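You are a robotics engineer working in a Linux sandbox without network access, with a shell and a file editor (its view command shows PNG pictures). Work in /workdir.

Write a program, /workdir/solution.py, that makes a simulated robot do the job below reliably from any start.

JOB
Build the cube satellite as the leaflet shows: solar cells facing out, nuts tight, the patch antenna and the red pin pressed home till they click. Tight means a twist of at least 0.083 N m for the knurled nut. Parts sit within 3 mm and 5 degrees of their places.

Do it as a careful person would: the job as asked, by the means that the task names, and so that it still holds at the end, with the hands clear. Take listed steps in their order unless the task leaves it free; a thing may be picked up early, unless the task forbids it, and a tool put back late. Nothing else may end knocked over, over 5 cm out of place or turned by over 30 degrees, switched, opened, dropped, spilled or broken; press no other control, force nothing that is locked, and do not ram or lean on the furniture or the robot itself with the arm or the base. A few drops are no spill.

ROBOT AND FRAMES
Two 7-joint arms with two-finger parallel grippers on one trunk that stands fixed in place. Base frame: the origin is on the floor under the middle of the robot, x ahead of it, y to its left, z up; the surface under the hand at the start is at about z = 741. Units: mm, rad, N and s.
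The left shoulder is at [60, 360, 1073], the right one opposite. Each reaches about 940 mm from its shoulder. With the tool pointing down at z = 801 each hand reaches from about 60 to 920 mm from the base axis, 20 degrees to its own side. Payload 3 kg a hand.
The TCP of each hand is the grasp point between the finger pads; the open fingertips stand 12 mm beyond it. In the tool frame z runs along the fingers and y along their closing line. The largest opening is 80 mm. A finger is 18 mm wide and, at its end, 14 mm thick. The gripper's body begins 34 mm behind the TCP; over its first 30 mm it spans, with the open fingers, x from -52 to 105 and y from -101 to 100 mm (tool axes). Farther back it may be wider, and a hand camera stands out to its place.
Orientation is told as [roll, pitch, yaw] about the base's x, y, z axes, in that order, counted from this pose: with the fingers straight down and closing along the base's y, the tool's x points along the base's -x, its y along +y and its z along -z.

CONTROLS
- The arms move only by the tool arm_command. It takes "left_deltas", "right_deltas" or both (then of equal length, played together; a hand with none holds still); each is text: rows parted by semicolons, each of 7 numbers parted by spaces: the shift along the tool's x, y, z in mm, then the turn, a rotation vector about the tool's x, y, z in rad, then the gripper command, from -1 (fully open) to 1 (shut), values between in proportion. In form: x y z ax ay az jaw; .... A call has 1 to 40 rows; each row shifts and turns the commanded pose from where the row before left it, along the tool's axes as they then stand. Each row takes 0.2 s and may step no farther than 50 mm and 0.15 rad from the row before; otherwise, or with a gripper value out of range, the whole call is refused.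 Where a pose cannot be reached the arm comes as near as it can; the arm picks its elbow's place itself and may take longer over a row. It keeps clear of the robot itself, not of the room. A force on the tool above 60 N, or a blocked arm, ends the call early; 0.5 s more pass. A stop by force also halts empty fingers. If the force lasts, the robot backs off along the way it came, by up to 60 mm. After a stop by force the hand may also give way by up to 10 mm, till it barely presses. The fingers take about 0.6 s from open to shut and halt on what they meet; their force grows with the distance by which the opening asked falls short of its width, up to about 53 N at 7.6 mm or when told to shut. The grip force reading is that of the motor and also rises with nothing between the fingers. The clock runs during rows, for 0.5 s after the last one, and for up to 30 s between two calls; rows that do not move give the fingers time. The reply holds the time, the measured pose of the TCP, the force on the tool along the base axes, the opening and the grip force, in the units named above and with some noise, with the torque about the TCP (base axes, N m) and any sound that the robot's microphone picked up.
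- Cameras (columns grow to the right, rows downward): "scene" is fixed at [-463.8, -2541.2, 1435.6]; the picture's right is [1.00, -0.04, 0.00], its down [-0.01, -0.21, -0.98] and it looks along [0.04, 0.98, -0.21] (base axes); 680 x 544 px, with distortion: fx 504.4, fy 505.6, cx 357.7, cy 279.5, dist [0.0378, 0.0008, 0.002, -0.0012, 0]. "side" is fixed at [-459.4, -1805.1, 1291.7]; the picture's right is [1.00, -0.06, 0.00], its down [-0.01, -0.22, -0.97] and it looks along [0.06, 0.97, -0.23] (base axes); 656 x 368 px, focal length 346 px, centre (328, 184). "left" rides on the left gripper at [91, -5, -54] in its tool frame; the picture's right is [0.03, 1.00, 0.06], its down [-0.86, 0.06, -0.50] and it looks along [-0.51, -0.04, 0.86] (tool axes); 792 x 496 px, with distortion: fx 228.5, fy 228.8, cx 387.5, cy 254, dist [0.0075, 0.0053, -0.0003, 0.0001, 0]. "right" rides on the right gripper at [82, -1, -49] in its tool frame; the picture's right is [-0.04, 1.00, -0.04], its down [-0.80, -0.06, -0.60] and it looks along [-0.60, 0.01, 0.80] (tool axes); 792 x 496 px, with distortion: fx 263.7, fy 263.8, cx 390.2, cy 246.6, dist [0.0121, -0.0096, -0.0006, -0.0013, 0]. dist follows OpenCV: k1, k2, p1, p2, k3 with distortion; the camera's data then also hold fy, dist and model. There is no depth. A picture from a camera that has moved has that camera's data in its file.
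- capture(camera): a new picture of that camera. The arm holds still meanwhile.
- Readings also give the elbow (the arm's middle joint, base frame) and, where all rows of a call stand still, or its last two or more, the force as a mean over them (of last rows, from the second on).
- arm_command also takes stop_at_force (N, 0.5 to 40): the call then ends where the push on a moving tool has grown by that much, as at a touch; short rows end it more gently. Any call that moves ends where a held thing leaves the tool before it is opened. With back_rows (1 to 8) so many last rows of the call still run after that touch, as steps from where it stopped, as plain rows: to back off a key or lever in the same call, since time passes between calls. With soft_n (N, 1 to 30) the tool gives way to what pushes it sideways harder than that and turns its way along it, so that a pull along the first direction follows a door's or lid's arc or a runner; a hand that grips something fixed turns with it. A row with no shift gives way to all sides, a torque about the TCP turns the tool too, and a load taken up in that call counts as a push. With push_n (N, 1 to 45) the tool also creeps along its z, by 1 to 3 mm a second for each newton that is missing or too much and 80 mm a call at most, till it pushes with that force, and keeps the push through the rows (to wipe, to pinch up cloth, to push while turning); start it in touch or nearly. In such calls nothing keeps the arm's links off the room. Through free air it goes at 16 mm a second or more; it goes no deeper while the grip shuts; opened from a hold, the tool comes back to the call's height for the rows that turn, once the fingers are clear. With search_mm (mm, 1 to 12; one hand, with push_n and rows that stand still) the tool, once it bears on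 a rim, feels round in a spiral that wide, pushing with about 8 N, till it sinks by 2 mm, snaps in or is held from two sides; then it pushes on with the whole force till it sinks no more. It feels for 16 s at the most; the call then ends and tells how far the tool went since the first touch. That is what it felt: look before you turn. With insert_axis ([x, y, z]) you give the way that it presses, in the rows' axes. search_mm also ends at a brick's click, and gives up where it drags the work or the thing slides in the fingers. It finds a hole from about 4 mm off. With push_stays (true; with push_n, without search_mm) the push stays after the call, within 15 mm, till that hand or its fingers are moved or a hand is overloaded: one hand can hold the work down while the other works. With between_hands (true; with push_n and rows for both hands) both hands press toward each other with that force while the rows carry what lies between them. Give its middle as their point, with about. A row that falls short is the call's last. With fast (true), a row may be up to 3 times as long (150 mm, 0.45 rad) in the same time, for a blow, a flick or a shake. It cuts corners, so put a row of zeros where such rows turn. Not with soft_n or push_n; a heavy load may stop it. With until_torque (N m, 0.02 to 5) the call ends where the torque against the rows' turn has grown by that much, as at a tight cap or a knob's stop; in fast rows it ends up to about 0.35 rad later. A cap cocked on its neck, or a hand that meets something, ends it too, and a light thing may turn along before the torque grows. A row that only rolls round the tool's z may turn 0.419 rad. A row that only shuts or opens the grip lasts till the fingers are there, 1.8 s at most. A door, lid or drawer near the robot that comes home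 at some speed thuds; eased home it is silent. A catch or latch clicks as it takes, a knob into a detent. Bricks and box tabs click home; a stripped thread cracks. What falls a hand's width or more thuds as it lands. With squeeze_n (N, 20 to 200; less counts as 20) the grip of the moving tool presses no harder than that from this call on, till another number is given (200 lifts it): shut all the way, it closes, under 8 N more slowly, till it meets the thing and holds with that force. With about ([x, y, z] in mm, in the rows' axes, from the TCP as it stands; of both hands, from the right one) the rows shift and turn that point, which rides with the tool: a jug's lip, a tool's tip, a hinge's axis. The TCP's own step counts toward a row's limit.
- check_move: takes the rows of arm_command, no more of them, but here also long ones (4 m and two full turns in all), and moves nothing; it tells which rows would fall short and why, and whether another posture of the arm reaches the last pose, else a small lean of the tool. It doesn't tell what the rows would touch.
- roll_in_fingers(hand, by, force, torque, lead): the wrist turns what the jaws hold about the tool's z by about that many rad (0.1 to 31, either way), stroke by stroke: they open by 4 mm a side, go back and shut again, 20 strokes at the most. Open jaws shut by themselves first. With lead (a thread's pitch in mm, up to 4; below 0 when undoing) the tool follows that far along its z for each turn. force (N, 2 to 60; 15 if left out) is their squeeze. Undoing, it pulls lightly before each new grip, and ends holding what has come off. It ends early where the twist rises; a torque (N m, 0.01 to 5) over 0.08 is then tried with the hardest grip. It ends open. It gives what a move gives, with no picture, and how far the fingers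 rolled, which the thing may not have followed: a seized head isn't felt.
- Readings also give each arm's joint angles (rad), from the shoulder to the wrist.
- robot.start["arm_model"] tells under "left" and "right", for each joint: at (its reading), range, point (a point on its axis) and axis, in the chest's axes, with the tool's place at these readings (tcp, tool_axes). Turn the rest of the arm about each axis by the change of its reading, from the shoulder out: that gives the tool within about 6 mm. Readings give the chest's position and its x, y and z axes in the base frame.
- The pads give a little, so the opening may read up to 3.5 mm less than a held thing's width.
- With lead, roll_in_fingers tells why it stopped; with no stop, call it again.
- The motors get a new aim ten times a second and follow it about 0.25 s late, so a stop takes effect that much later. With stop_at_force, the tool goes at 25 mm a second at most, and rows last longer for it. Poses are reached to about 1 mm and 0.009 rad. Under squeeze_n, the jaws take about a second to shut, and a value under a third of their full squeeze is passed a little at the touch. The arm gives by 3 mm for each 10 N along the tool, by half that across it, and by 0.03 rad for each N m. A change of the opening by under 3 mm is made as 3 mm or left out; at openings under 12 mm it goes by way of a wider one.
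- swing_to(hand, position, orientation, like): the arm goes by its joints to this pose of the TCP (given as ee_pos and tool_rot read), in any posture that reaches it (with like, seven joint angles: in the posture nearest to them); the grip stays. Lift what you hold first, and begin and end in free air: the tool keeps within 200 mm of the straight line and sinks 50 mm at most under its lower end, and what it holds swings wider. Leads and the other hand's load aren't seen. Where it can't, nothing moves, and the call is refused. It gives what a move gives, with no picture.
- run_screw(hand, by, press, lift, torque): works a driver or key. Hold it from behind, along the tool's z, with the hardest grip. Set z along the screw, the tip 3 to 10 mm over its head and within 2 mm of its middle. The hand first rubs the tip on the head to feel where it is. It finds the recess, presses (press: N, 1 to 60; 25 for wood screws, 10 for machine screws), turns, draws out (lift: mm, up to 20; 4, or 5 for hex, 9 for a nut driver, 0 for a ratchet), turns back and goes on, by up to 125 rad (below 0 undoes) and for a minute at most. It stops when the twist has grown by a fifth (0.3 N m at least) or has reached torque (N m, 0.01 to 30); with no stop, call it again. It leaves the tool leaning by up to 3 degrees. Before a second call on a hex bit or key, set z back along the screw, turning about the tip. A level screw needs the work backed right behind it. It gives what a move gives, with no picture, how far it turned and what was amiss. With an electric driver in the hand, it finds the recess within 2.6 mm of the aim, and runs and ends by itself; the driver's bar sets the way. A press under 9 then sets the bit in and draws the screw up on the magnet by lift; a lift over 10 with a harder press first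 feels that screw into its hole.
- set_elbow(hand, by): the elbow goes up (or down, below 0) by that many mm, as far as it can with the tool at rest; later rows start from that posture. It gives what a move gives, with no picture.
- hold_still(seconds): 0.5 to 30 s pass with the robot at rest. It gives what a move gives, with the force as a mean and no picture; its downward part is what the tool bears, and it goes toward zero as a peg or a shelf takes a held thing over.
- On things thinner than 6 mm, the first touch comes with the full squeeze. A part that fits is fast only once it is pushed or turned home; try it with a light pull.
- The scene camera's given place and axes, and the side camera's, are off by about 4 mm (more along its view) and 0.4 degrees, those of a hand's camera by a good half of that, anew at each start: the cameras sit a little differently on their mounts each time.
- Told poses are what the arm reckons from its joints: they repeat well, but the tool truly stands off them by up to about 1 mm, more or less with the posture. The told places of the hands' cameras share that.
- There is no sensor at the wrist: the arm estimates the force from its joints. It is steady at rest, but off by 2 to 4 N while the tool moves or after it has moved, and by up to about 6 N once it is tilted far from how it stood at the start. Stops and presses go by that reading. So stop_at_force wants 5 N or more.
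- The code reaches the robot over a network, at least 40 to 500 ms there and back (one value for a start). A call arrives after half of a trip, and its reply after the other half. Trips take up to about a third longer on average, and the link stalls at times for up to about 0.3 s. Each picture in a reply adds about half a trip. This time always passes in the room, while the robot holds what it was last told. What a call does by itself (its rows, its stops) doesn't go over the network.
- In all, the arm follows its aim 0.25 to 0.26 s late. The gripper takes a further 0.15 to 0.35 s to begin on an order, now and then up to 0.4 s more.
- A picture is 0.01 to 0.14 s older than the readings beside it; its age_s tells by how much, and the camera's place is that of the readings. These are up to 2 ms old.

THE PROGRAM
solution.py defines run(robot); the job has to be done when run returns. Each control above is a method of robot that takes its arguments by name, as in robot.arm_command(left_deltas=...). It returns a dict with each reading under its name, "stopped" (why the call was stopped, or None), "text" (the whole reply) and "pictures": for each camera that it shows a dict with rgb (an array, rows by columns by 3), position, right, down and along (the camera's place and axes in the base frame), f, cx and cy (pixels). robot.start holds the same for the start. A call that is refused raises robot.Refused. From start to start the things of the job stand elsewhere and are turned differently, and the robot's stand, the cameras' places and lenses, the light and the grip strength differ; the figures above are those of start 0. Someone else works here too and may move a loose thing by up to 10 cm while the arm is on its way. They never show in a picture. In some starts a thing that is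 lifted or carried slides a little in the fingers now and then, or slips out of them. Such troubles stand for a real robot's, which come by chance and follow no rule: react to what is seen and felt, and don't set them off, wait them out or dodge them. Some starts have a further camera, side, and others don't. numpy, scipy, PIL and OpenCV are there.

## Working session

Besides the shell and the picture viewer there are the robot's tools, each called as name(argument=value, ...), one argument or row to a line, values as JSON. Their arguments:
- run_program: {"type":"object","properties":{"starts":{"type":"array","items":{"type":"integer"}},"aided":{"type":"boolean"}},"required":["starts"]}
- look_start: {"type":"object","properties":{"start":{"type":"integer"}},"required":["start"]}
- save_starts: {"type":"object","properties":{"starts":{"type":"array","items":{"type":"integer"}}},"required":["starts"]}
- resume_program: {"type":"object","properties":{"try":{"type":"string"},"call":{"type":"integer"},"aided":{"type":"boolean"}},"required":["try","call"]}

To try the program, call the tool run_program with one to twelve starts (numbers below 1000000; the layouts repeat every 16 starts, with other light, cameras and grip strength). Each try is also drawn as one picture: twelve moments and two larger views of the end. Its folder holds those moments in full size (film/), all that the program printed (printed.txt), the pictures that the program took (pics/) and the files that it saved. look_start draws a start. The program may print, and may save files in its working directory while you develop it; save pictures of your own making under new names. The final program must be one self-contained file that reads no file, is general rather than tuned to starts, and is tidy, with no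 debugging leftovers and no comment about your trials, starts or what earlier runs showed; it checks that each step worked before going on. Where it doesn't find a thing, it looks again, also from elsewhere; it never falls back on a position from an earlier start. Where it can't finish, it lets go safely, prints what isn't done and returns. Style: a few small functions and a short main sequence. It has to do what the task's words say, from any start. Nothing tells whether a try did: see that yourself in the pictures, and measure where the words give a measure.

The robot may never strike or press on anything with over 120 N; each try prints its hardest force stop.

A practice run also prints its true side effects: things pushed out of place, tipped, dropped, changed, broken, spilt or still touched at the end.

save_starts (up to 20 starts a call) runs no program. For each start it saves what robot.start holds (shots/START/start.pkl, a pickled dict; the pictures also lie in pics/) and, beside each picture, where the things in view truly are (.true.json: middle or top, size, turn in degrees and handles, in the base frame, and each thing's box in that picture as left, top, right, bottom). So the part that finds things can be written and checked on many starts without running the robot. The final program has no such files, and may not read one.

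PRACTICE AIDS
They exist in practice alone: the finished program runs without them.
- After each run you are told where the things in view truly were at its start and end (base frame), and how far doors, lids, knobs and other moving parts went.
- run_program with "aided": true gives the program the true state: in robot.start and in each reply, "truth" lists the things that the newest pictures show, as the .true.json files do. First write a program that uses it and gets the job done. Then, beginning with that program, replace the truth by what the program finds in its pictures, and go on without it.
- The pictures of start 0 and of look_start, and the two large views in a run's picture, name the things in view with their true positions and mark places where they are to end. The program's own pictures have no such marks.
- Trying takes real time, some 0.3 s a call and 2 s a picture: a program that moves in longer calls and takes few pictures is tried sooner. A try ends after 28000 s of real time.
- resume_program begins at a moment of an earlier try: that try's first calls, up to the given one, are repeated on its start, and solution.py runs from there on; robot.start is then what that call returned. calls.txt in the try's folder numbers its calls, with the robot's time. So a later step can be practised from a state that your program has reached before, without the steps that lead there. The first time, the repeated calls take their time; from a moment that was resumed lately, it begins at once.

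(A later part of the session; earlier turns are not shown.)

```bash
cd /workdir && cat src/d_parts.py src/e_arm.py
```

```text
# ---------------------------------------------------------------- the kit at its nominal size, each part as it lies

RODS = np.array([(-33, 30), (33, 34), (-33, -30), (33, -26)], float)
ROD_TIP, RAIL_TOP = 128.0, 120.7
SLOTS = [shift(0, y, 4.6) for y in (-31, 4, 39, 73)]
QUARTERS = [spin(k * np.pi / 2) for k in range(4)]


def frame_shape():
    frame = Shape(3).box((-64.4, 64.4), (-64.4, 64.4), (0, 6.8)).rect((-50, 50), (-50, 50), 16.1)
    frame.solid((-50, 50), (-50, 50), (6.8, 16.1)).join(Shape(1.5).box((-23.7, 23.7), (37.3, 42.2), (16.1, 20.3), True))
    rail = Shape(1).solid((42, 50), (42, 50), (16.1, RAIL_TOP - 8))
    for span in (41.4, 44.6), (44.6, 49.8):
        rail.rect(span, span, RAIL_TOP).solid(span, span, (16.1, RAIL_TOP))
    for quarter, (x, y) in zip(QUARTERS, RODS):
        frame.join(rail, quarter).join(Shape(1.5).drum(x, y, 4.25, (16.1, 20.3), True))
        frame.barrel(x, y, 1.8, (20.3, ROD_TIP - 3)).solid((x - 1, x + 1), (y - 1, y + 1), (ROD_TIP - 3, ROD_TIP))
    return frame


def plate_shape(half, notch, zs, plain):
    side = Shape(2).solid((0, half), (-notch, notch), zs)
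    for z, seen in zip(zs, (1, -plain)):
        side.line((half, -notch, z), (half, notch, z), seen * X)
        for sign in (-1, 1):
            side.line((notch, sign * notch, z), (half, sign * notch, z), seen * sign * Y)
    plate = Shape(1.2)
    for quarter in QUARTERS:
        plate.join(side, quarter)
    return plate


def board_shape(header):
    board = plate_shape(44, 40, (0, 1.8), True).join(Shape(2).box((-23.9, 23.9), (37.3, 42.5), (1.8, header), True))
    for x, y in RODS:
        board.ring(x, y, 2, 4.65).ring(x, y, 2, 2.25)
    return board


def battery_shape():
    cells = Shape(2).barrel(-9.5, 12.3, 9.4, (-30, 30)).barrel(9.5, 12.3, 9.4, (-30, 30))
    holder = Shape(2).rect((-19.8, 19.8), (-30.9, 30.9), 1.8, 1).solid((-19.8, 19.8), (-30.9, 30.9), (1.8, 11))
    return board_shape(29.3).join(cells, spin(np.pi / 2, X)).join(holder)


def chip_shape(header, x, y, plain):
    return board_shape(header).join(Shape(2).box((-x, x), (-y, y), (1.8, 15.5), plain))


def deck_shape():
    deck = plate_shape(50, 40.9, (26.9, 30.4), False).join(Shape(2).drum(0, 0, 21.2, (30.4, 41.6)))
    deck.rect((-2.85, 2.85), (-2.85, 2.85), 48.9).solid((-2.85, 2.85), (-2.85, 2.85), (41.6, 48.9))
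    deck.drum(0, -36, 5.9, (30.4, 35.9)).ring(0, -36, 35.9, 3.7)
    for x, y in RODS:
        deck.ring(x, y, 30.4, 2.2).solid((x - 4, x + 4), (y - 4, y + 4), (0, 27))
    return deck


def spacer_shape():
    spacer = Shape(1.5).solid((-3, 3), (-26, 26), (0, 23.6))
    for side in (-1, 1):
        spacer.ring(0, 30 * side, 27.6, 5).ring(0, 30 * side, 27, 2.35).line((3 * side, -24, 23.6), (3 * side, 24, 23.6))
        spacer.solid((-4, 4), (26 * side, 34 * side), (0, 27))
    return spacer


def panel_shape():
    flat = Shape(2).solid((-43.8, 43.8), (0, 93.7), (-1, 1)).line((-27, 87.3, 1), (27, 87.3, 1), Z)
    for side in (-1, 1):
        flat.rect((-43.8, 43.8), (0, 93.7), -side, side).line((35.7 * side, 15, 1), (35.7 * side, 79, 1), Z)
        flat.line((35.7 * side, 79, 1), (27.4 * side, 87.3, 1), Z)
    return Shape().join(flat, spin(np.pi / 2, X))


def rack_shape(slots):
    rack = Shape(3).box((-49.8, 49.8), (-90, 90), (0, 4.3), True).solid((-30, 30), (-45, 87), (4.3, 23))
    for slot in slots:
        rack.join(Shape().solid((-46, 46), (-4, 4), (0, 94)), slot)
    return rack.join(Shape(1.5).ring(0, -74.6, 24.3, 8.9).ring(0, -74.6, 24.3, 2.7).solid((-6, 6), (-81, -68), (0, 24)))


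def nut_shape():
    return Shape(1).ring(0, 0, 16.8, 7.5).ring(0, 0, 16.8, 2.2).solid((-5.3, 5.3), (-5.3, 5.3), (0, 16.8))


def patch_shape():
    return Shape(1.5).box((-12.5, 12.5), (-12.5, 12.5), (0, 11.8)).rect((-9, 9), (-9, 9), 11.9)


def pin_shape():
    upright = Shape(1).barrel(0, 0, 2.1, (5, 20)).barrel(0, 0, 7, (-20.5, 2.5))
    return Shape().join(upright.ring(0, 0, -21.3, 6.5).ring(0, 0, 3.9, 6.5), shift(z=7) @ spin(np.pi / 2, Y))


def above(value, limit):
    """A soft value > limit."""
    return np.clip(0.5 + (value / (limit + 1e-3) - 1) / 0.2, 0, 1)


def gold(r, g, b):
    return above(r, 1.35 * b) * above(g, 1.2 * b) * above(g, 0.55 * r)


def red(r, g, b):
    return above(r, 1.7 * g) * above(r, 1.4 * b)


def green(r, g, b):
    return above(g, 1.2 * r) * above(g, 0.98 * b)


def blue(r, g, b):
    return above(b, 1.3 * r) * above(b, 1.1 * g)


def grey(r, g, b):
    return above(np.minimum(np.minimum(r, g), b) + 5, 0.75 * np.maximum(np.maximum(r, g), b))


def white(r, g, b):
    return grey(r, g, b) * above(g, 85)


def spots(xs, ys):
    return np.array([(x, y) for x in xs for y in ys], float)


@dataclass(eq=False)
class Kind:
    """level: height of the outline to look for. turns: how often in a turn that outline repeats, and the part itself.

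    spots: places at that level which have the colour. grips: (x, y, height of the fingertips, yaw, width).
    """
    name: str
    count: int
    shape: Shape
    level: float
    turns: tuple
    colour: callable
    spots: np.ndarray
    grips: list


ACROSS = np.pi / 2
ROUND = np.arange(12) * np.pi / 12
CORNERS = np.vstack([spots((-39, -26, 26, 39), (-18, 18)), spots((-18, 18), (-39, -26, 26, 39))])
FRAME = Kind("frame", 1, frame_shape(), 11, (4, 1), grey, 1.46 * CORNERS,
             [(-29, 0, 109, 0, 64), (29, 4, 109, 0, 64), (0, -24, 109, 1.63, 70), (0, 28, 109, 1.63, 70)])
RACK = Kind("rack", 1, rack_shape(SLOTS), 3, (1, 1), white, spots((-44, -22, 22, 44), (-84, -72)),
            [(0, -75, 11, yaw, 17.6) for yaw in ROUND])
BATTERY = Kind("battery board", 1, battery_shape(), 2, (4, 1), green, CORNERS,
               [(0, 0, 4.5, ACROSS, 39.6), (0, 40, 22.5, 0, 5.2)])
COMPUTER = Kind("computer board", 1, chip_shape(29.3, 17.9, 17.9, True), 2, (4, 1), blue, CORNERS,
                [(0, 0, 5, ACROSS, 35.8), (0, 40, 19.5, 0, 5.2)])
RADIO = Kind("radio board", 1, chip_shape(10.8, 18.8, 19.8, False), 2, (4, 1), red, CORNERS,
             [(0, 0, 5, ACROSS, 37.6)])
DECK = Kind("antenna deck", 1, deck_shape(), 30, (4, 1), gold, CORNERS, [(0, 0, 33, yaw, 42.4) for yaw in ROUND[3:10]])
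SPACER = Kind("spacer bar", 4, spacer_shape(), 25, (2, 2), grey, spots([0], range(-20, 21, 5)),
              [(0, 0, 10, ACROSS, 6), (3, 0, 10, 0, 70), (-3, 0, 10, 0, 70)])
PANEL = Kind("solar panel", 4, panel_shape(), 94, (2, 1), green, spots(range(-40, 41, 8), [0]), [(0, 0, 81, 0, 2)])
NUT = Kind("knurled nut", 4, nut_shape(), 17, (36, 36), gold, spots((-3, 3), (-3, 3)), [(0, 0, 10.5, yaw, 16) for yaw in ROUND])
PATCH = Kind("patch antenna", 1, patch_shape(), 12, (4, 4), white, spots((-9, 0, 9), (-9, 0, 9)),
             [(*aside * spin(yaw)[:2, 0], tips, yaw, 25) for yaw in (0, ACROSS) for aside, tips in ((0, 3), (-6, 3), (6, 3), (0, 9))])
PIN = Kind("red pin", 1, pin_shape(), 7, (1, 1), red, spots((-18, -12, -6, 0), (-3, 3)),
           [(-12, 0, 1.5, 0, 14), *((-9, 0, 1.5, yaw, 27) for yaw in (-0.9, -0.5, 0.5, 0.9)),
            *((0, y, 1.5, yaw, 44) for yaw in ROUND[5:8] for y in (-4, 0, 4))])


# ---------------------------------------------------------------- the arms

REST = np.eye(4)
FOREARM = np.array([(x, y, -66 + 0.4 * max(y - 100, -x - 10, 0)) for x in range(-60, 200, 10) for y in range(-70, 141, 10)
                    if y < 180 - 0.5 * x])
SCATTER = np.diag(np.repeat([0.33, 0.003], 3) ** 2)


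class Arm:
    """One arm. T is the measured pose of its tool, aim the commanded one; load is what it holds, in the tool's axes."""

    def __init__(self, robot, side):
        self.robot, self.side = robot, side
        self.sign = 1 if side == "left" else -1
        self.shoulder = np.array(robot.start["chest position"]) + [60, 360 * self.sign, 0]
        self.lens, self.opening, self.load, self.clicked = np.eye(4), 80.0, None, False
        self.read(robot.start)
        self.aim, self.doubt = self.T, SCATTER
        self.mount = inv(self.T) @ View(robot.start["pictures"][side], self.lens).told

    def read(self, reply):
        rotation = Rotation.from_euler("xyz", reply[f"{self.side}_tool_rot"]).as_rotvec()
        self.T = pose(reply[f"{self.side}_ee_pos"], rotation) @ DOWN
        self.force = np.array(reply[f"{self.side}_wrist_force"])
        self.width, self.twist = reply[f"{self.side}_gripper_width"], reply[f"{self.side}_ft_torque"][2]
        self.clicked |= bool(re.search("heard:.*(snap|click)", reply["text"]))
        self.reply = reply

    def wrist(self, T):
        """For poses of the tool: how far the wrist is from the shoulder, and the last joint's angle from its middle."""
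        x, y, z = np.moveaxis(inv(T)[..., :3, :] @ [*self.shoulder, 1] + 207 * Z, -1, 0)
        return np.hypot(np.hypot(x, y) - 88, z), wrap(-np.arctan2(y, x) - 0.785 * self.sign)

    def strain(self, T):
        """Grows towards the limits of the arm's reach, and is infinite beyond them."""
        stretch, roll = self.wrist(T)
        strain = np.maximum(stretch - 680, 0) / 30 + np.maximum(abs(roll) - 2.3, 0) / 0.4
        return np.where((stretch > 710) | (abs(roll) > 2.7), np.inf, strain)

    def skin(self, T, opening):
        """For a pose of the tool: points on the hand, and under the forearm, which bulges inwards at the wrist."""
        elbow = self.shoulder
        for _ in range(3):
            back = unit(apply(inv(T), elbow) * [1, 1, 0])
            wrist = apply(T, 88 * back - 207 * Z)
            half = (wrist - self.shoulder) / 2
            elbow = self.shoulder + half + max(360 ** 2 - half @ half, 40 ** 2) ** 0.5 * Z
        along, inward = unit(elbow - wrist), self.sign * T[:3, :3] @ np.cross(back, Z)
        forearm = wrist + FOREARM @ [along, inward, self.sign * np.cross(along, inward)]
        return np.vstack([apply(T, hand_skin(opening)), forearm])

    def within_reach(self, T):
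        """The pose, drawn towards the shoulder as far as need be."""
        while self.wrist(T)[0] > 710:
            T = shift(*5 * unit(self.shoulder - T[:3, 3])[:2]) @ T
        return T

    def steps(self, start, goal, stride):
        """Rows for a straight way, on which the last joint does not pass its stop."""
        across = np.cross(start[:3, 2], goal[:3, 2])
        swing = unit(across) * np.arctan2(norm(across), start[:3, 2] @ goal[:3, 2])
        roll = yaw_of(inv(pose(turn=swing) @ start) @ goal)
        expected = self.wrist(goal)[1] - self.wrist(start)[1]
        roll = expected + wrap(roll - expected)
        way = goal[:3, 3] - start[:3, 3]
        n = int(max(norm(way) / stride, np.hypot(norm(swing), roll) / 0.145)) + 1
        poses = [pose(start[:3, 3] + t * way, t * swing) @ shift(*-start[:3, 3]) @ start @ spin(t * roll)
                 for t in np.linspace(0, 1, n + 1)]
        return [inv(a) @ b for a, b in zip(poses, poses[1:])]

    def row(self, step):
        """A step is a change of the pose, or a new opening of the fingers."""
        if np.isscalar(step):
            self.opening, step = min(step, 80), REST
        return " ".join(f"{value:.6f}" for value in (*step[:3, 3], *turn_of(step), 1 - self.opening / 40))

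    def send(self, steps, **options):
        """Plays the steps; tells whether they ran to their end."""
        for first in range(0, len(steps), 40):
            rows = "; ".join(map(self.row, steps[first:first + 40]))
            self.read(self.robot.arm_command(**{f"{self.side}_deltas": rows}, **options))
            if self.reply["stopped"]:
                return False
        return True

    def track(self, goal):
        """Rows add up on a pose that is not told: a Kalman filter finds it in the readings, which scatter about it."""
        back = inv(goal) @ self.aim
        A = np.kron(np.eye(2), back[:3, :3])
        A[:3, 3:] = np.cross(back[:3, 3], back[:3, :3].T).T
        miss = inv(goal) @ self.T
        miss = np.r_[miss[:3, 3], turn_of(miss)]
        doubt = A @ self.doubt @ A.T + SCATTER * (1e4 if (miss ** 2 > 9 * SCATTER.diagonal()).any() else 0.01)
        gain = doubt @ inv(doubt + SCATTER)
        self.aim, self.doubt = goal @ pose(*np.split(gain @ miss, 2)), doubt - gain @ doubt

    def move(self, *goals, stride=45, **options):
        """Goes through the poses, with a rest at each; tells whether it got there."""
        steps = []
        for start, goal in zip((self.aim, *goals), goals):
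            steps += self.steps(start, goal, stride) + [REST]
        done = self.send(steps, **options)
        self.track(goals[-1])
        return done and norm((self.aim - goals[-1])[:3, 3]) < 0.5

    def settle(self, goal):
        if not any(self.move(goal) for _ in range(4)):
            raise Trouble("the arm did not get to its goal")

    def touch(self, way, force):
        """Goes straight on till it meets something with that force; returns how much of the way is left."""
        start, self.aim = self.aim, shift(*way) @ self.aim
        if self.send(self.steps(start, self.aim, 45) + [REST], stop_at_force=force):
            return 0.0
        gone = unit(way) @ (self.T - start)[:3, 3]
        self.aim = shift(*gone * unit(way)) @ start
        return norm(way) - gone

    def grip(self, opening, **options):
        self.send([opening, REST], **options)
        return self.width

    def look(self):
        return self.view_of(self.robot.capture(camera=self.side))

    def view_of(self, reply):
        view = View(reply["pictures"][self.side], self.lens)
        view.tool = view.told @ inv(self.mount)
        view.others.append(Thing(hand_shape(self.width), view.tool))
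        return view

    def facing(self, point, distance, yaw=0.0, lean=0.0):
        """The pose in which the camera looks straight at the point, the fingers leaning back by lean."""
        T = spin(yaw) @ spin(lean, Y) @ DOWN
        return shift(*(point - apply(T @ self.mount, distance * Z))) @ T
```

```bash
cd /workdir && cat src/f_find.py src/g_bench.py
```

```text
# ---------------------------------------------------------------- finding things in views from above

CELL = 2.0
GRID = np.stack(np.meshgrid(np.arange(420, 1060, CELL), np.arange(-680, 680, CELL), [0.0], indexing="ij"), -1)[:, :, 0]


def cells(points):
    """The grid's indices under the points."""
    index = np.rint((points[..., :2] - GRID[0, 0, :2]) / CELL).astype(int)
    return tuple(np.moveaxis(np.clip(index, 0, np.array(GRID.shape[:2]) - 1), -1, 0))


def from_above(view, z):
    """The picture laid on the grid at that height, and how well it shows each cell."""
    uv = view.pixels(GRID + z * Z)
    sight = view.T[:3, 3] - GRID - z * Z
    weight = view.sample(uv, view.clear) * np.maximum(sight[..., 2], 0) ** 3 / norm(sight) ** 5
    return view.sample(uv), (1e5 * weight).astype(np.float32)


def stencil(kind, yaw, scale):
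    """The kind's edges and coloured spots from above, to be laid over a grain and a colour map."""
    edges = kind.shape.edges
    edges = edges[(abs(edges[:, 2] - kind.level) < 7.5) & (abs(edges[:, 5]) < 0.7)]
    points = edges[:, :3] + edges[:, 9:] * np.cross(edges[:, 3:6], Z)
    half = int(scale * norm(points[:, :2]).max() / CELL) + 3
    image = np.zeros((2 * half + 1, 2 * half + 1, 3), np.float32)
    copies = kind.turns[0] // kind.turns[1]
    for k in range(copies):
        R = spin(yaw + 2 * np.pi * k / kind.turns[0])[:2, :2]
        twice = 2 * np.arctan2(*(edges[:, 3:5] @ R.T).T) + np.pi
        for places, values in ((points[:, :2], np.c_[np.cos(twice), np.sin(twice), 0 * twice]), (kind.spots, Z)):
            index = np.rint(scale * places @ R.T / CELL).astype(int) + half
            np.add.at(image, tuple(index.T), values / len(places) / copies)
    return cv2.GaussianBlur(image, (0, 0), 0.5)


def likely_poses(kind, views, floor, scale, number, allowed=True):
    """The poses on the floor, with their scores, in which the kind's outline and colour match best."""
    total, weights = 0, 1e-3
    for view in views:
        image, weight = from_above(view, floor + scale * kind.level)
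        total = total + weight[..., None] * np.dstack([grain_of(image), kind.colour(*cv2.split(image))])
        weights = weights + weight[..., None]
    maps = cv2.split((total / weights).astype(np.float32))
    period = 2 * np.pi / kind.turns[0]
    yaws = np.linspace(0, period, int(period * norm(kind.shape.edges[:, :2]).mean() / 3) + 1, endpoint=False)
    scores = []
    for yaw in yaws:
        a, b, colour = (cv2.filter2D(m, -1, s) for m, s in zip(maps, cv2.split(stencil(kind, yaw, scale))))
        scores.append((a + b) * np.minimum(colour, 0.7) * allowed)
    score, best = np.max(scores, 0), np.argmax(scores, 0)
    peaks = np.argwhere((score == ndimage.maximum_filter(score, 5)) & (score > 0.4 * score.max()) & (score > 0.005))
    found = [(score[i, j], pose(GRID[i, j] + floor * Z, yaws[best[i, j]] * Z)) for i, j in peaks]
    return sorted(found, key=lambda one: -one[0])[:number]


def best_views(views, point, number=3):
    def merit(view):
        sight = view.T[:3, 3] - point
        return view.sees(point + 25 * np.array([X, Y, -X, -Y, 0 * Z])).mean() * sight[2] ** 3 / norm(sight) ** 5
    return sorted(views, key=merit)[-number:]


def colour_share(thing, views, others=()):
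    """How many of the thing's spots show its colour, in the view that shows most."""
    kind = thing.kind
    points = thing.at(np.c_[kind.spots, np.full(len(kind.spots), kind.level)])
    shares = [kind.colour(*view.sample(view.pixels(points)[None])[0].T)[view.sees(points, others)] for view in views]
    return max(share.sum() / max(len(share), 1) for share in shares)


def footprint(things, margin):
    mask = np.zeros(GRID.shape[:2], np.uint8)
    for thing in things:
        corners = cells(thing.at(thing.shape.corners))
        cv2.fillConvexPoly(mask, cv2.convexHull(np.int32(corners).T[:, ::-1].copy()), 1)
    return distance_to(mask) <= margin


def distance_to(mask):
    return CELL * cv2.distanceTransform((mask == 0).astype(np.uint8), cv2.DIST_L2, 5).clip(0, 1e3)


def bare_mat(views, table):
    """The cells in which the table's blue mat is seen, and the cells of the whole mat."""
    seen, weights = 0, 1e-3
    for view in views:
        image, weight = from_above(view, table)
        light = image.sum(2) + 1
        hue = image / light[..., None]
        bluish = (weight > 0.1 * weight.max()) & (hue[..., 2] > 1.15 * hue[..., 0])
        if bluish.sum() > 2000:
            mat = np.median(hue[bluish], 0)
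            alike = (norm(hue - mat) < 0.5 * norm(mat - 1 / 3)) & (light > 0.55 * np.median(light[bluish]))
            seen, weights = seen + weight * alike, weights + weight
    bare = ndimage.binary_opening(seen / weights > 0.2, iterations=2)
    labels, _ = ndimage.label(bare)
    bare &= np.bincount(labels.ravel())[labels] > 3000
    outline = cv2.convexHull(np.int32(np.argwhere(bare)[:, ::-1]))
    return bare, cv2.fillConvexPoly(np.zeros(bare.shape, np.uint8), outline, 1) > 0


# ---------------------------------------------------------------- what is known of the table and the things on it

SEEN, SLACK = 0.4, 4.0
LOOSE_KINDS = (RACK, DECK, RADIO, BATTERY, COMPUTER, PATCH, NUT, SPACER, PIN)


@dataclass
class Bench:
    """used: the parts that are built in, in the frame's nominal axes. bare, mat, ground: maps on the grid."""
    table: float = 755.0
    frame: Thing = None
    loose: list = field(default_factory=list)
    used: list = field(default_factory=list)
    bare: np.ndarray = None
    mat: np.ndarray = None
    ground: np.ndarray = None
    slack: float = 0.0

    @property
    def scale(self):
        return self.frame.scale

    @property
    def rack(self):
        return self.all_of(RACK)[0]

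    def draft(self):
        """A copy to plan with, which allows for the frame and the rack ending a little off their planned places."""
        return replace(self, frame=replace(self.frame), loose=[*map(replace, self.loose)], used=[*self.used], slack=SLACK)

    def things(self, *without):
        return [thing for thing in (self.frame, *self.loose) if thing not in without]

    def all_of(self, kind):
        return [thing for thing in self.loose if thing.kind is kind]

    def built_in(self, kind):
        return sum(part.kind is kind for part in self.used)

    def single_out_panel(self):
        """Makes the foremost panel in the rack a thing of its own."""
        slot, *behind = SLOTS[self.built_in(PANEL):]
        self.rack.shape = rack_shape(behind)
        self.loose.append(Thing(PANEL.shape, self.rack.T @ shift(*self.scale * slot[:3, 3]), self.scale, PANEL))

    def build_in(self, part, seat):
        self.loose.remove(part)
        self.used.append(replace(part, T=seat))
        self.frame.shape = Shape().join(self.frame.shape).join(part.shape, seat, edges=part.kind not in (PANEL, NUT, PIN))

    def find_frame(self, views):
        """Finds the empty frame, whose size and foot give the kit's scale and the table's height."""
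        poses = [found for z in range(729, 754, 6) for found in likely_poses(FRAME, views, z, 0.96, 2)]
        tries = []
        for _, T in sorted(poses, key=lambda one: -one[0])[:4]:
            near = best_views(views, T[:3, 3])
            for scale in (0.92, 0.96, 1.0):
                tries.append(fit(Thing(frame_shape(), T, scale, FRAME), near, (5, 5, 5, 1e-4, 1e-4, 0.1, 0.02)))
        best = best_of(tries)
        near = best_views(views, best.T[:3, 3])
        tries = [fit(replace(best, T=best.T @ turn), near, (5, 5, 5, 1e-4, 1e-4, 0.1, 0.02)) for turn in QUARTERS]
        self.frame = best_of(tries)
        self.table = self.frame.T[2, 3]
        return self.frame.support > SEEN

    def find_frame_again(self, views):
        poses = [T @ turn for _, T in likely_poses(FRAME, views, self.table, self.scale, 4) for turn in QUARTERS]
        best = best_of(fit(replace(self.frame, T=T), best_views(views, T[:3, 3])) for T in [self.frame.T, *poses])
        if best.support > SEEN:
            self.frame.T = best.T

    def find_loose(self, views, kept=()):
        self.loose = [*kept]
        self.bare, self.mat = bare_mat(views, self.table)
        for kind in LOOSE_KINDS:
            self.find(kind, views)

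    def map_trays(self):
        """Wide things that hide the mat are trays with a floor and a rim if parts lie on them, else rise like the leaflet."""
        standing = footprint([thing for thing in self.things() if thing.T[2, 3] < self.table + 2], 4)
        inside = distance_to(self.bare | standing | ~self.mat)
        wide, _ = ndimage.label((distance_to(inside > 68) < 100) & (inside > 0))
        trays = np.isin(wide, [wide[cells(thing.T[:3, 3])] for thing in self.loose])
        self.ground = (wide > 0) * np.where(trays, np.where(inside < 9, 11, 4), 5 + 1.5 * inside)

    def place_of(self, seat):
        """A pose that is given in the frame's nominal axes, in the base's."""
        return self.frame.T @ pose(self.scale * seat[:3, 3], turn_of(seat))

    def seat_at(self, place):
        seat = inv(self.frame.T) @ place
        return pose(seat[:3, 3] / self.scale, turn_of(seat))

    def room_under(self, points, things, aimed_at=None):
        """By how much the points could sink before one of them touches something."""
        room = (points[:, 2] - self.table - self.ground[cells(points)]).min()
        for thing in things:
            low, high = thing.shape.boxes[:, 0], thing.shape.boxes[:, 1]
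            near = points[points[:, 2] < thing.T[2, 3] + high[:, 2].max() + room]
            margin = 1.5 + self.slack * (thing.kind in (FRAME, RACK) and thing is not aimed_at)
            near = near[norm(near[:, :2] - thing.T[:2, 3]) < thing.shape.radius + 2 * margin]
            if len(near):
                local = thing.local(near)[:, None]
                over = ((local[..., :2] > low[:, :2] - margin) & (local[..., :2] < high[:, :2] + margin)).all(2)
                room = np.min(thing.scale * (local[..., 2] - high[:, 2])[over], initial=room)
        return room

    def floor_under(self, thing):
        around = footprint([thing], 10) & ~footprint([thing], 3)
        return self.table + 4 * (self.bare[around].mean() < 0.3)

    def find(self, kind, views):
        """Adds the things of the kind that the views show and that are not known yet."""
        missing = kind.count - len(self.all_of(kind)) - self.built_in(kind)
        if missing <= 0:
            return
        allowed = self.mat & ~footprint(self.things(), 2)
        tries = []
        for _, T in likely_poses(kind, views, self.table + 2, self.scale, 2 * missing + 2, allowed):
            thing = Thing(kind.shape, T, self.scale, kind)
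            T[2, 3] = self.floor_under(thing)
            near = best_views(views, T[:3, 3])
            for k in range(kind.turns[0] // kind.turns[1]):
                turned = replace(thing, T=T @ spin(2 * np.pi * k / kind.turns[0]))
                tries.append(fit(turned, near, reaches=FAR[1:], others=self.things()))
        for thing in sorted(tries, key=lambda one: -one.support):
            taken = footprint(self.things(), 2)[cells(thing.T[:3, 3])]
            if missing and not taken and thing.support > SEEN and colour_share(thing, views) > 0.4:
                self.loose.append(thing)
                missing -= 1
```

```bash
cd /workdir && cat src/h_plan.py
```

```text
# ---------------------------------------------------------------- the leaflet's steps, and how to take the parts

@dataclass
class Step:
    """seats: equally good end poses in the frame's axes. entry: how far above them the part first meets its guide."""
    kind: Kind
    seats: list
    entry: float


def threaded(kind, z, x=0.0, y=0.0):
    turns = min(kind.turns[1], 12)
    return Step(kind, [shift(x, y, z) @ spin(2 * np.pi * k / turns) for k in range(turns)], ROD_TIP - z)


def storey(board, z):
    return [threaded(board, z), threaded(SPACER, z + 1.6, -33, 0), threaded(SPACER, z + 1.6, 33, 4)]


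STACK = [*storey(BATTERY, 22), *storey(COMPUTER, 51.6), threaded(RADIO, 81.2)]
WALLS = 4 * [Step(PANEL, [turn @ shift(0, -47.1, 16.1) for turn in QUARTERS], RAIL_TOP - 16.1)]
TOP = [threaded(DECK, 83.6), *(threaded(NUT, 114, x, y) for x, y in RODS),
       Step(PIN, [shift(0, -36, 123.4) @ spin(2 * yaw) @ spin(np.pi / 2, Y) @ shift(z=-7) for yaw in ROUND], 18),
       Step(PATCH, [shift(z=126.3) @ turn for turn in QUARTERS], 5.4)]
GAP = 4.0


@dataclass
class Grip:
    """tool: the tool's pose in the part's axes. goal: the part's pose at the end."""
    arm: Arm
    part: Thing
    tool: np.ndarray
    width: float
    goal: np.ndarray
    cost: float

    @property
    def opening(self):
        return min(max(self.width + 2 * GAP, 12.5), 80)

    def skin(self, T):
        return self.arm.skin(T @ self.tool, self.opening)


@lru_cache
def holds(kind, scale):
    """The tool's poses in the axes of such a part, with the widths there and how awkward they are."""
    found = []
    for (x, y, tips, yaw, width), half, lean in product(kind.grips, (0, np.pi), np.radians(range(-45, 46, 9))):
        place = scale * np.array([x, y, tips]) + (12 * np.cos(lean) + 9 * abs(np.sin(lean))) * Z
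        found.append((shift(*place) @ spin(yaw + half) @ spin(lean, Y) @ DOWN, scale * width,
                      10 * abs(lean) + np.hypot(x, y) / 10 + (tips - kind.grips[0][2]) / 4))
    return [np.array(column) for column in zip(*found)]


def grips(arms, part, goals):
    """The ways within reach to take the part and bring it to one of the goals, the easiest first."""
    tools, widths, awkward = holds(part.kind, part.scale)
    found = []
    for arm, goal in product(arms, goals):
        starts, ends = part.T @ tools, goal @ tools
        cost = awkward + arm.strain(starts) + arm.strain(ends) + 10 * (1 + ends[:, 2, 2]) + arm.wrist(starts)[0] / 1000
        found += [Grip(arm, part, tools[i], widths[i], goal, cost[i])
                  for i in np.flatnonzero(np.isfinite(cost) & (ends[:, 2, 2] < -0.69))]
    return sorted(found, key=lambda grip: grip.cost)


def roomy_grips(bench, arms, part, goals, lift=0.0):
    """The grips with room for the hand, both at the part and that far above the goal."""
    others = bench.things(part)
    for grip in grips(arms, part, goals):
        if (bench.room_under(grip.skin(part.T), [part, *others], part) > 0.5
                and bench.room_under(grip.skin(grip.goal), others, bench.frame if lift else None) > -lift):
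            yield grip


def grip_for(bench, arms, step, parts=None):
    """The easiest grip by which the step can be done, or None."""
    goals = [bench.place_of(seat) for seat in step.seats if all(norm((seat - part.T)[:3, 3]) > 1 for part in bench.used)]
    lift = bench.scale * max(step.entry - 15, step.entry / 2)
    choices = [next(roomy_grips(bench, arms, part, goals, lift), None) for part in parts or bench.all_of(step.kind)]
    return min(filter(None, choices), key=lambda grip: grip.cost, default=None)


# ---------------------------------------------------------------- bringing things within reach

@contextmanager
def imagined(thing, T):
    thing.T, real = T, thing.T
    try:
        yield
    finally:
        thing.T = real


def soles(thing, poses):
    """For each of the poses, points that cover the thing's underside."""
    corners = thing.scale * thing.shape.corners
    sole = lattice(*np.linspace(corners.min(0), corners.max(0), 15).T[:2], [0])
    return sole @ poses[:, :3, :3].transpose(0, 2, 1) + poses[:, None, :3, 3]


def effort(thing, poses):
    return norm(soles(thing, poses) - soles(thing, thing.T[None])).mean(1)


def shoulder_distances(arms, poses):
    return np.array([norm(poses[:, :2, 3] - arm.shoulder[:2]) for arm in arms])


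def poses_on_mat(bench, thing, turns, pitch):
    """Poses of the thing all over the mat, turned from its own by these angles."""
    places = GRID[::pitch, ::pitch][bench.mat[::pitch, ::pitch]] + bench.table * Z
    poses = np.tile([spin(yaw_of(thing.T) + turn) for turn in np.radians(turns)], (len(places), 1, 1, 1))
    poses[..., :3, 3] = places[:, None]
    return poses.reshape(-1, 4, 4)


def free_poses(bench, arms, thing, blocked=False):
    """Poses within reach to put the thing down in, the roomy and near ones first."""
    poses = poses_on_mat(bench, thing, range(-180, 180, 45) if thing is not bench.frame else (-30, 0, 30), 25)
    poses = poses[shoulder_distances(arms, poses).min(0) < 840]
    free = distance_to(footprint(bench.things(thing), 0) | (bench.ground > 0) | ~bench.mat | blocked)
    room = free[cells(soles(thing, poses))].min(1)
    cost = effort(thing, poses) + 4 * np.maximum(90 - room, 0) + 3 * np.maximum(shoulder_distances(arms, poses).min(0) - 740, 0)
    return poses[room > 10][cost[room > 10].argsort()][:500]


def clearance(bench, grip):
    """How much room there is under the hand and the part on the level way to the goal."""
    way = between(grip.part.T, grip.goal, 13)
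    if not all(np.isfinite(grip.arm.strain(T @ grip.tool)) for T in way):
        return -np.inf
    points = [*soles(grip.part, way), *map(grip.skin, way)]
    return bench.room_under(np.vstack(points), bench.things(grip.part))


def drag_to(bench, arms, goal):
    """The grip by which the rack can be slid to the goal, or None."""
    return next((grip for grip in roomy_grips(bench, arms, bench.rack, [goal]) if clearance(bench, grip) > -1), None)


def can_take(bench, arms, thing):
    return any(roomy_grips(bench, arms, thing, [thing.T]))


def carry_to(bench, arms, thing, poses, useful=lambda: True):
    """The grip that brings the thing to the first of the poses in which it is useful."""
    for T in poses if can_take(bench, arms, thing) else []:
        with imagined(thing, T):
            if not useful() or (footprint([thing], 3) & footprint(bench.things(thing), 0)).any():
                continue
        for grip in roomy_grips(bench, arms, thing, [T]):
            if np.isfinite(clearance(bench, grip)):
                return grip
    raise Trouble(f"there is no way to bring the {thing.kind.name} to a better place")


def regrip(bench, arms, step):
    """The grip that lays a part for the step where it can be taken as the step needs."""
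    if step.kind is PANEL or not bench.all_of(step.kind):
        raise Trouble(f"there is no {step.kind.name} to be taken")
    part = bench.all_of(step.kind)[0]
    return carry_to(bench, arms, part, free_poses(bench, arms, part), lambda: grip_for(bench, arms, step, [part]))


def rack_lanes(bench, arms):
    """Poses to which the rack can be slid so that its panels are in reach, each with the cells that it passes."""
    rack, lanes = bench.rack, []
    free = distance_to((bench.ground > 0) | ~bench.mat) + 10 * footprint([rack], 2)
    poses = np.concatenate([[rack.T], poses_on_mat(bench, rack, range(-72, 73, 12), 7)])
    for slot in SLOTS:
        far = shoulder_distances(arms, poses @ shift(*rack.scale * slot[:3, 3])).min(0)
        poses = poses[far < np.where(effort(rack, poses) > 0, 778, 788)]
    for T in poses[effort(rack, poses).argsort()]:
        way = between(rack.T, T, 13)
        if free[cells(soles(rack, way))].min() > 6 and all(effort(replace(rack, T=T), old[None]) > 25 for old, _ in lanes):
            lanes.append((T, footprint([replace(rack, T=T) for T in way], 0)))
            if len(lanes) == 60:
                break
    return lanes


def arrangements(bench, arms):
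    """Stands for the frame that both arms reach, each with a pose and lane for the rack; the likely best first."""
    frame, rack = bench.frame, bench.rack
    stands = np.concatenate([[frame.T], poses_on_mat(bench, frame, range(-45, 45, 15), 5)])
    stands = stands[shoulder_distances(arms, stands).max(0) < 780]
    under, moved = cells(soles(frame, stands)), effort(frame, stands)
    parts = distance_to(footprint(bench.things(frame, rack), 0))
    base = (np.maximum(shoulder_distances(arms, stands).max(0) - 725, 0) ** 2 / 100 + 0.01 * moved + 6 * (moved > 0)
            + 0.05 * np.maximum(90 - parts[under].min(1), 0))
    plans = []
    for T, lane in rack_lanes(bench, arms):
        room = distance_to(lane | (bench.ground > 0) | ~bench.mat)[under].min(1)
        cost = base + 150 / (room + 0.1) + 0.03 * effort(rack, T[None]) + 8 * (np.minimum(parts[under].min(1), parts[lane].min()) < 10)
        for _ in range(4):
            stand = stands[cost.argmin()]
            repeats = sum(norm((stand - plan[1])[:3, 3]) < 30 for plan in plans)
            plans.append((cost.min() + repeats, stand, T, lane))
            cost[norm((stands - stand)[:, :3, 3]) < 45] = np.inf
    return sorted(plans, key=lambda plan: plan[0])


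def rearranging(bench, arms, stand, goal, lane):
    """Yields the grips, one after the other, that bring the frame to the stand and the rack to its goal."""
    frame, rack, wary = bench.frame, bench.rack, replace(bench, slack=SLACK)
    needed = lane | footprint([replace(frame, T=stand)], 0)

    def handy(frame_at=stand, rack_at=goal):
        early = any(step.kind is part.kind for step in STACK)
        with imagined(frame, frame_at), imagined(rack, rack_at if early else rack.T):
            return can_take(wary, arms, part)

    def frame_aside(useful):
        return carry_to(bench, arms, frame, [stand, *free_poses(bench, arms, frame, lane)], useful)

    for part in bench.things(frame, rack):
        if (footprint([part], 10) & needed).any() or (not handy() and handy(np.eye(4), rack.T)):
            if not handy(frame.T, rack.T):
                yield frame_aside(lambda: can_take(wary, arms, part))
            yield carry_to(bench, arms, part, free_poses(bench, arms, part, needed), handy)
    if effort(rack, goal[None]) > 1:
        if (footprint([frame], 5) & lane).any() or not drag_to(wary, arms, goal):
            yield frame_aside(lambda: drag_to(wary, arms, goal))
        yield drag_to(bench, arms, goal)
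    if effort(frame, stand[None]) > 6:
        yield carry_to(bench, arms, frame, [stand])


def rehearse(bench, arms, stand, goal, lane):
    """How hard the job would be with this arrangement."""
    bench, home, cost = bench.draft(), bench.rack.T, 0.0
    try:
        for grip in rearranging(bench, arms, stand, goal, lane):
            grip.part.T, cost = grip.goal, cost + 3
        for step in STACK + WALLS + TOP:
            if step.kind is PANEL:
                bench.single_out_panel()
            if step.kind is DECK and effort(bench.rack, home[None]) > 10:
                bench.rack.T, cost = home, cost + (0 if drag_to(bench, arms, home) else 200)
            if not grip_for(bench, arms, step):
                grip = regrip(bench, arms, step)
                grip.part.T, cost = grip.goal, cost + 3 + grip.cost
            grip = grip_for(bench, arms, step)
            bench.build_in(grip.part, bench.seat_at(grip.goal))
            cost += grip.cost
    except Trouble:
        return 1e4 - 100 * len(bench.used)
    return cost


def best_arrangement(bench, arms):
    best, least = None, np.inf
    for cost, *plan in arrangements(bench, arms)[:30]:
        if cost + 55 < least:
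            cost += rehearse(bench, arms, *plan)
            best, least = (plan, cost) if cost < least else (best, least)
    if not best:
        raise Trouble("there is no room for the frame and the rack within reach")
    return best
```

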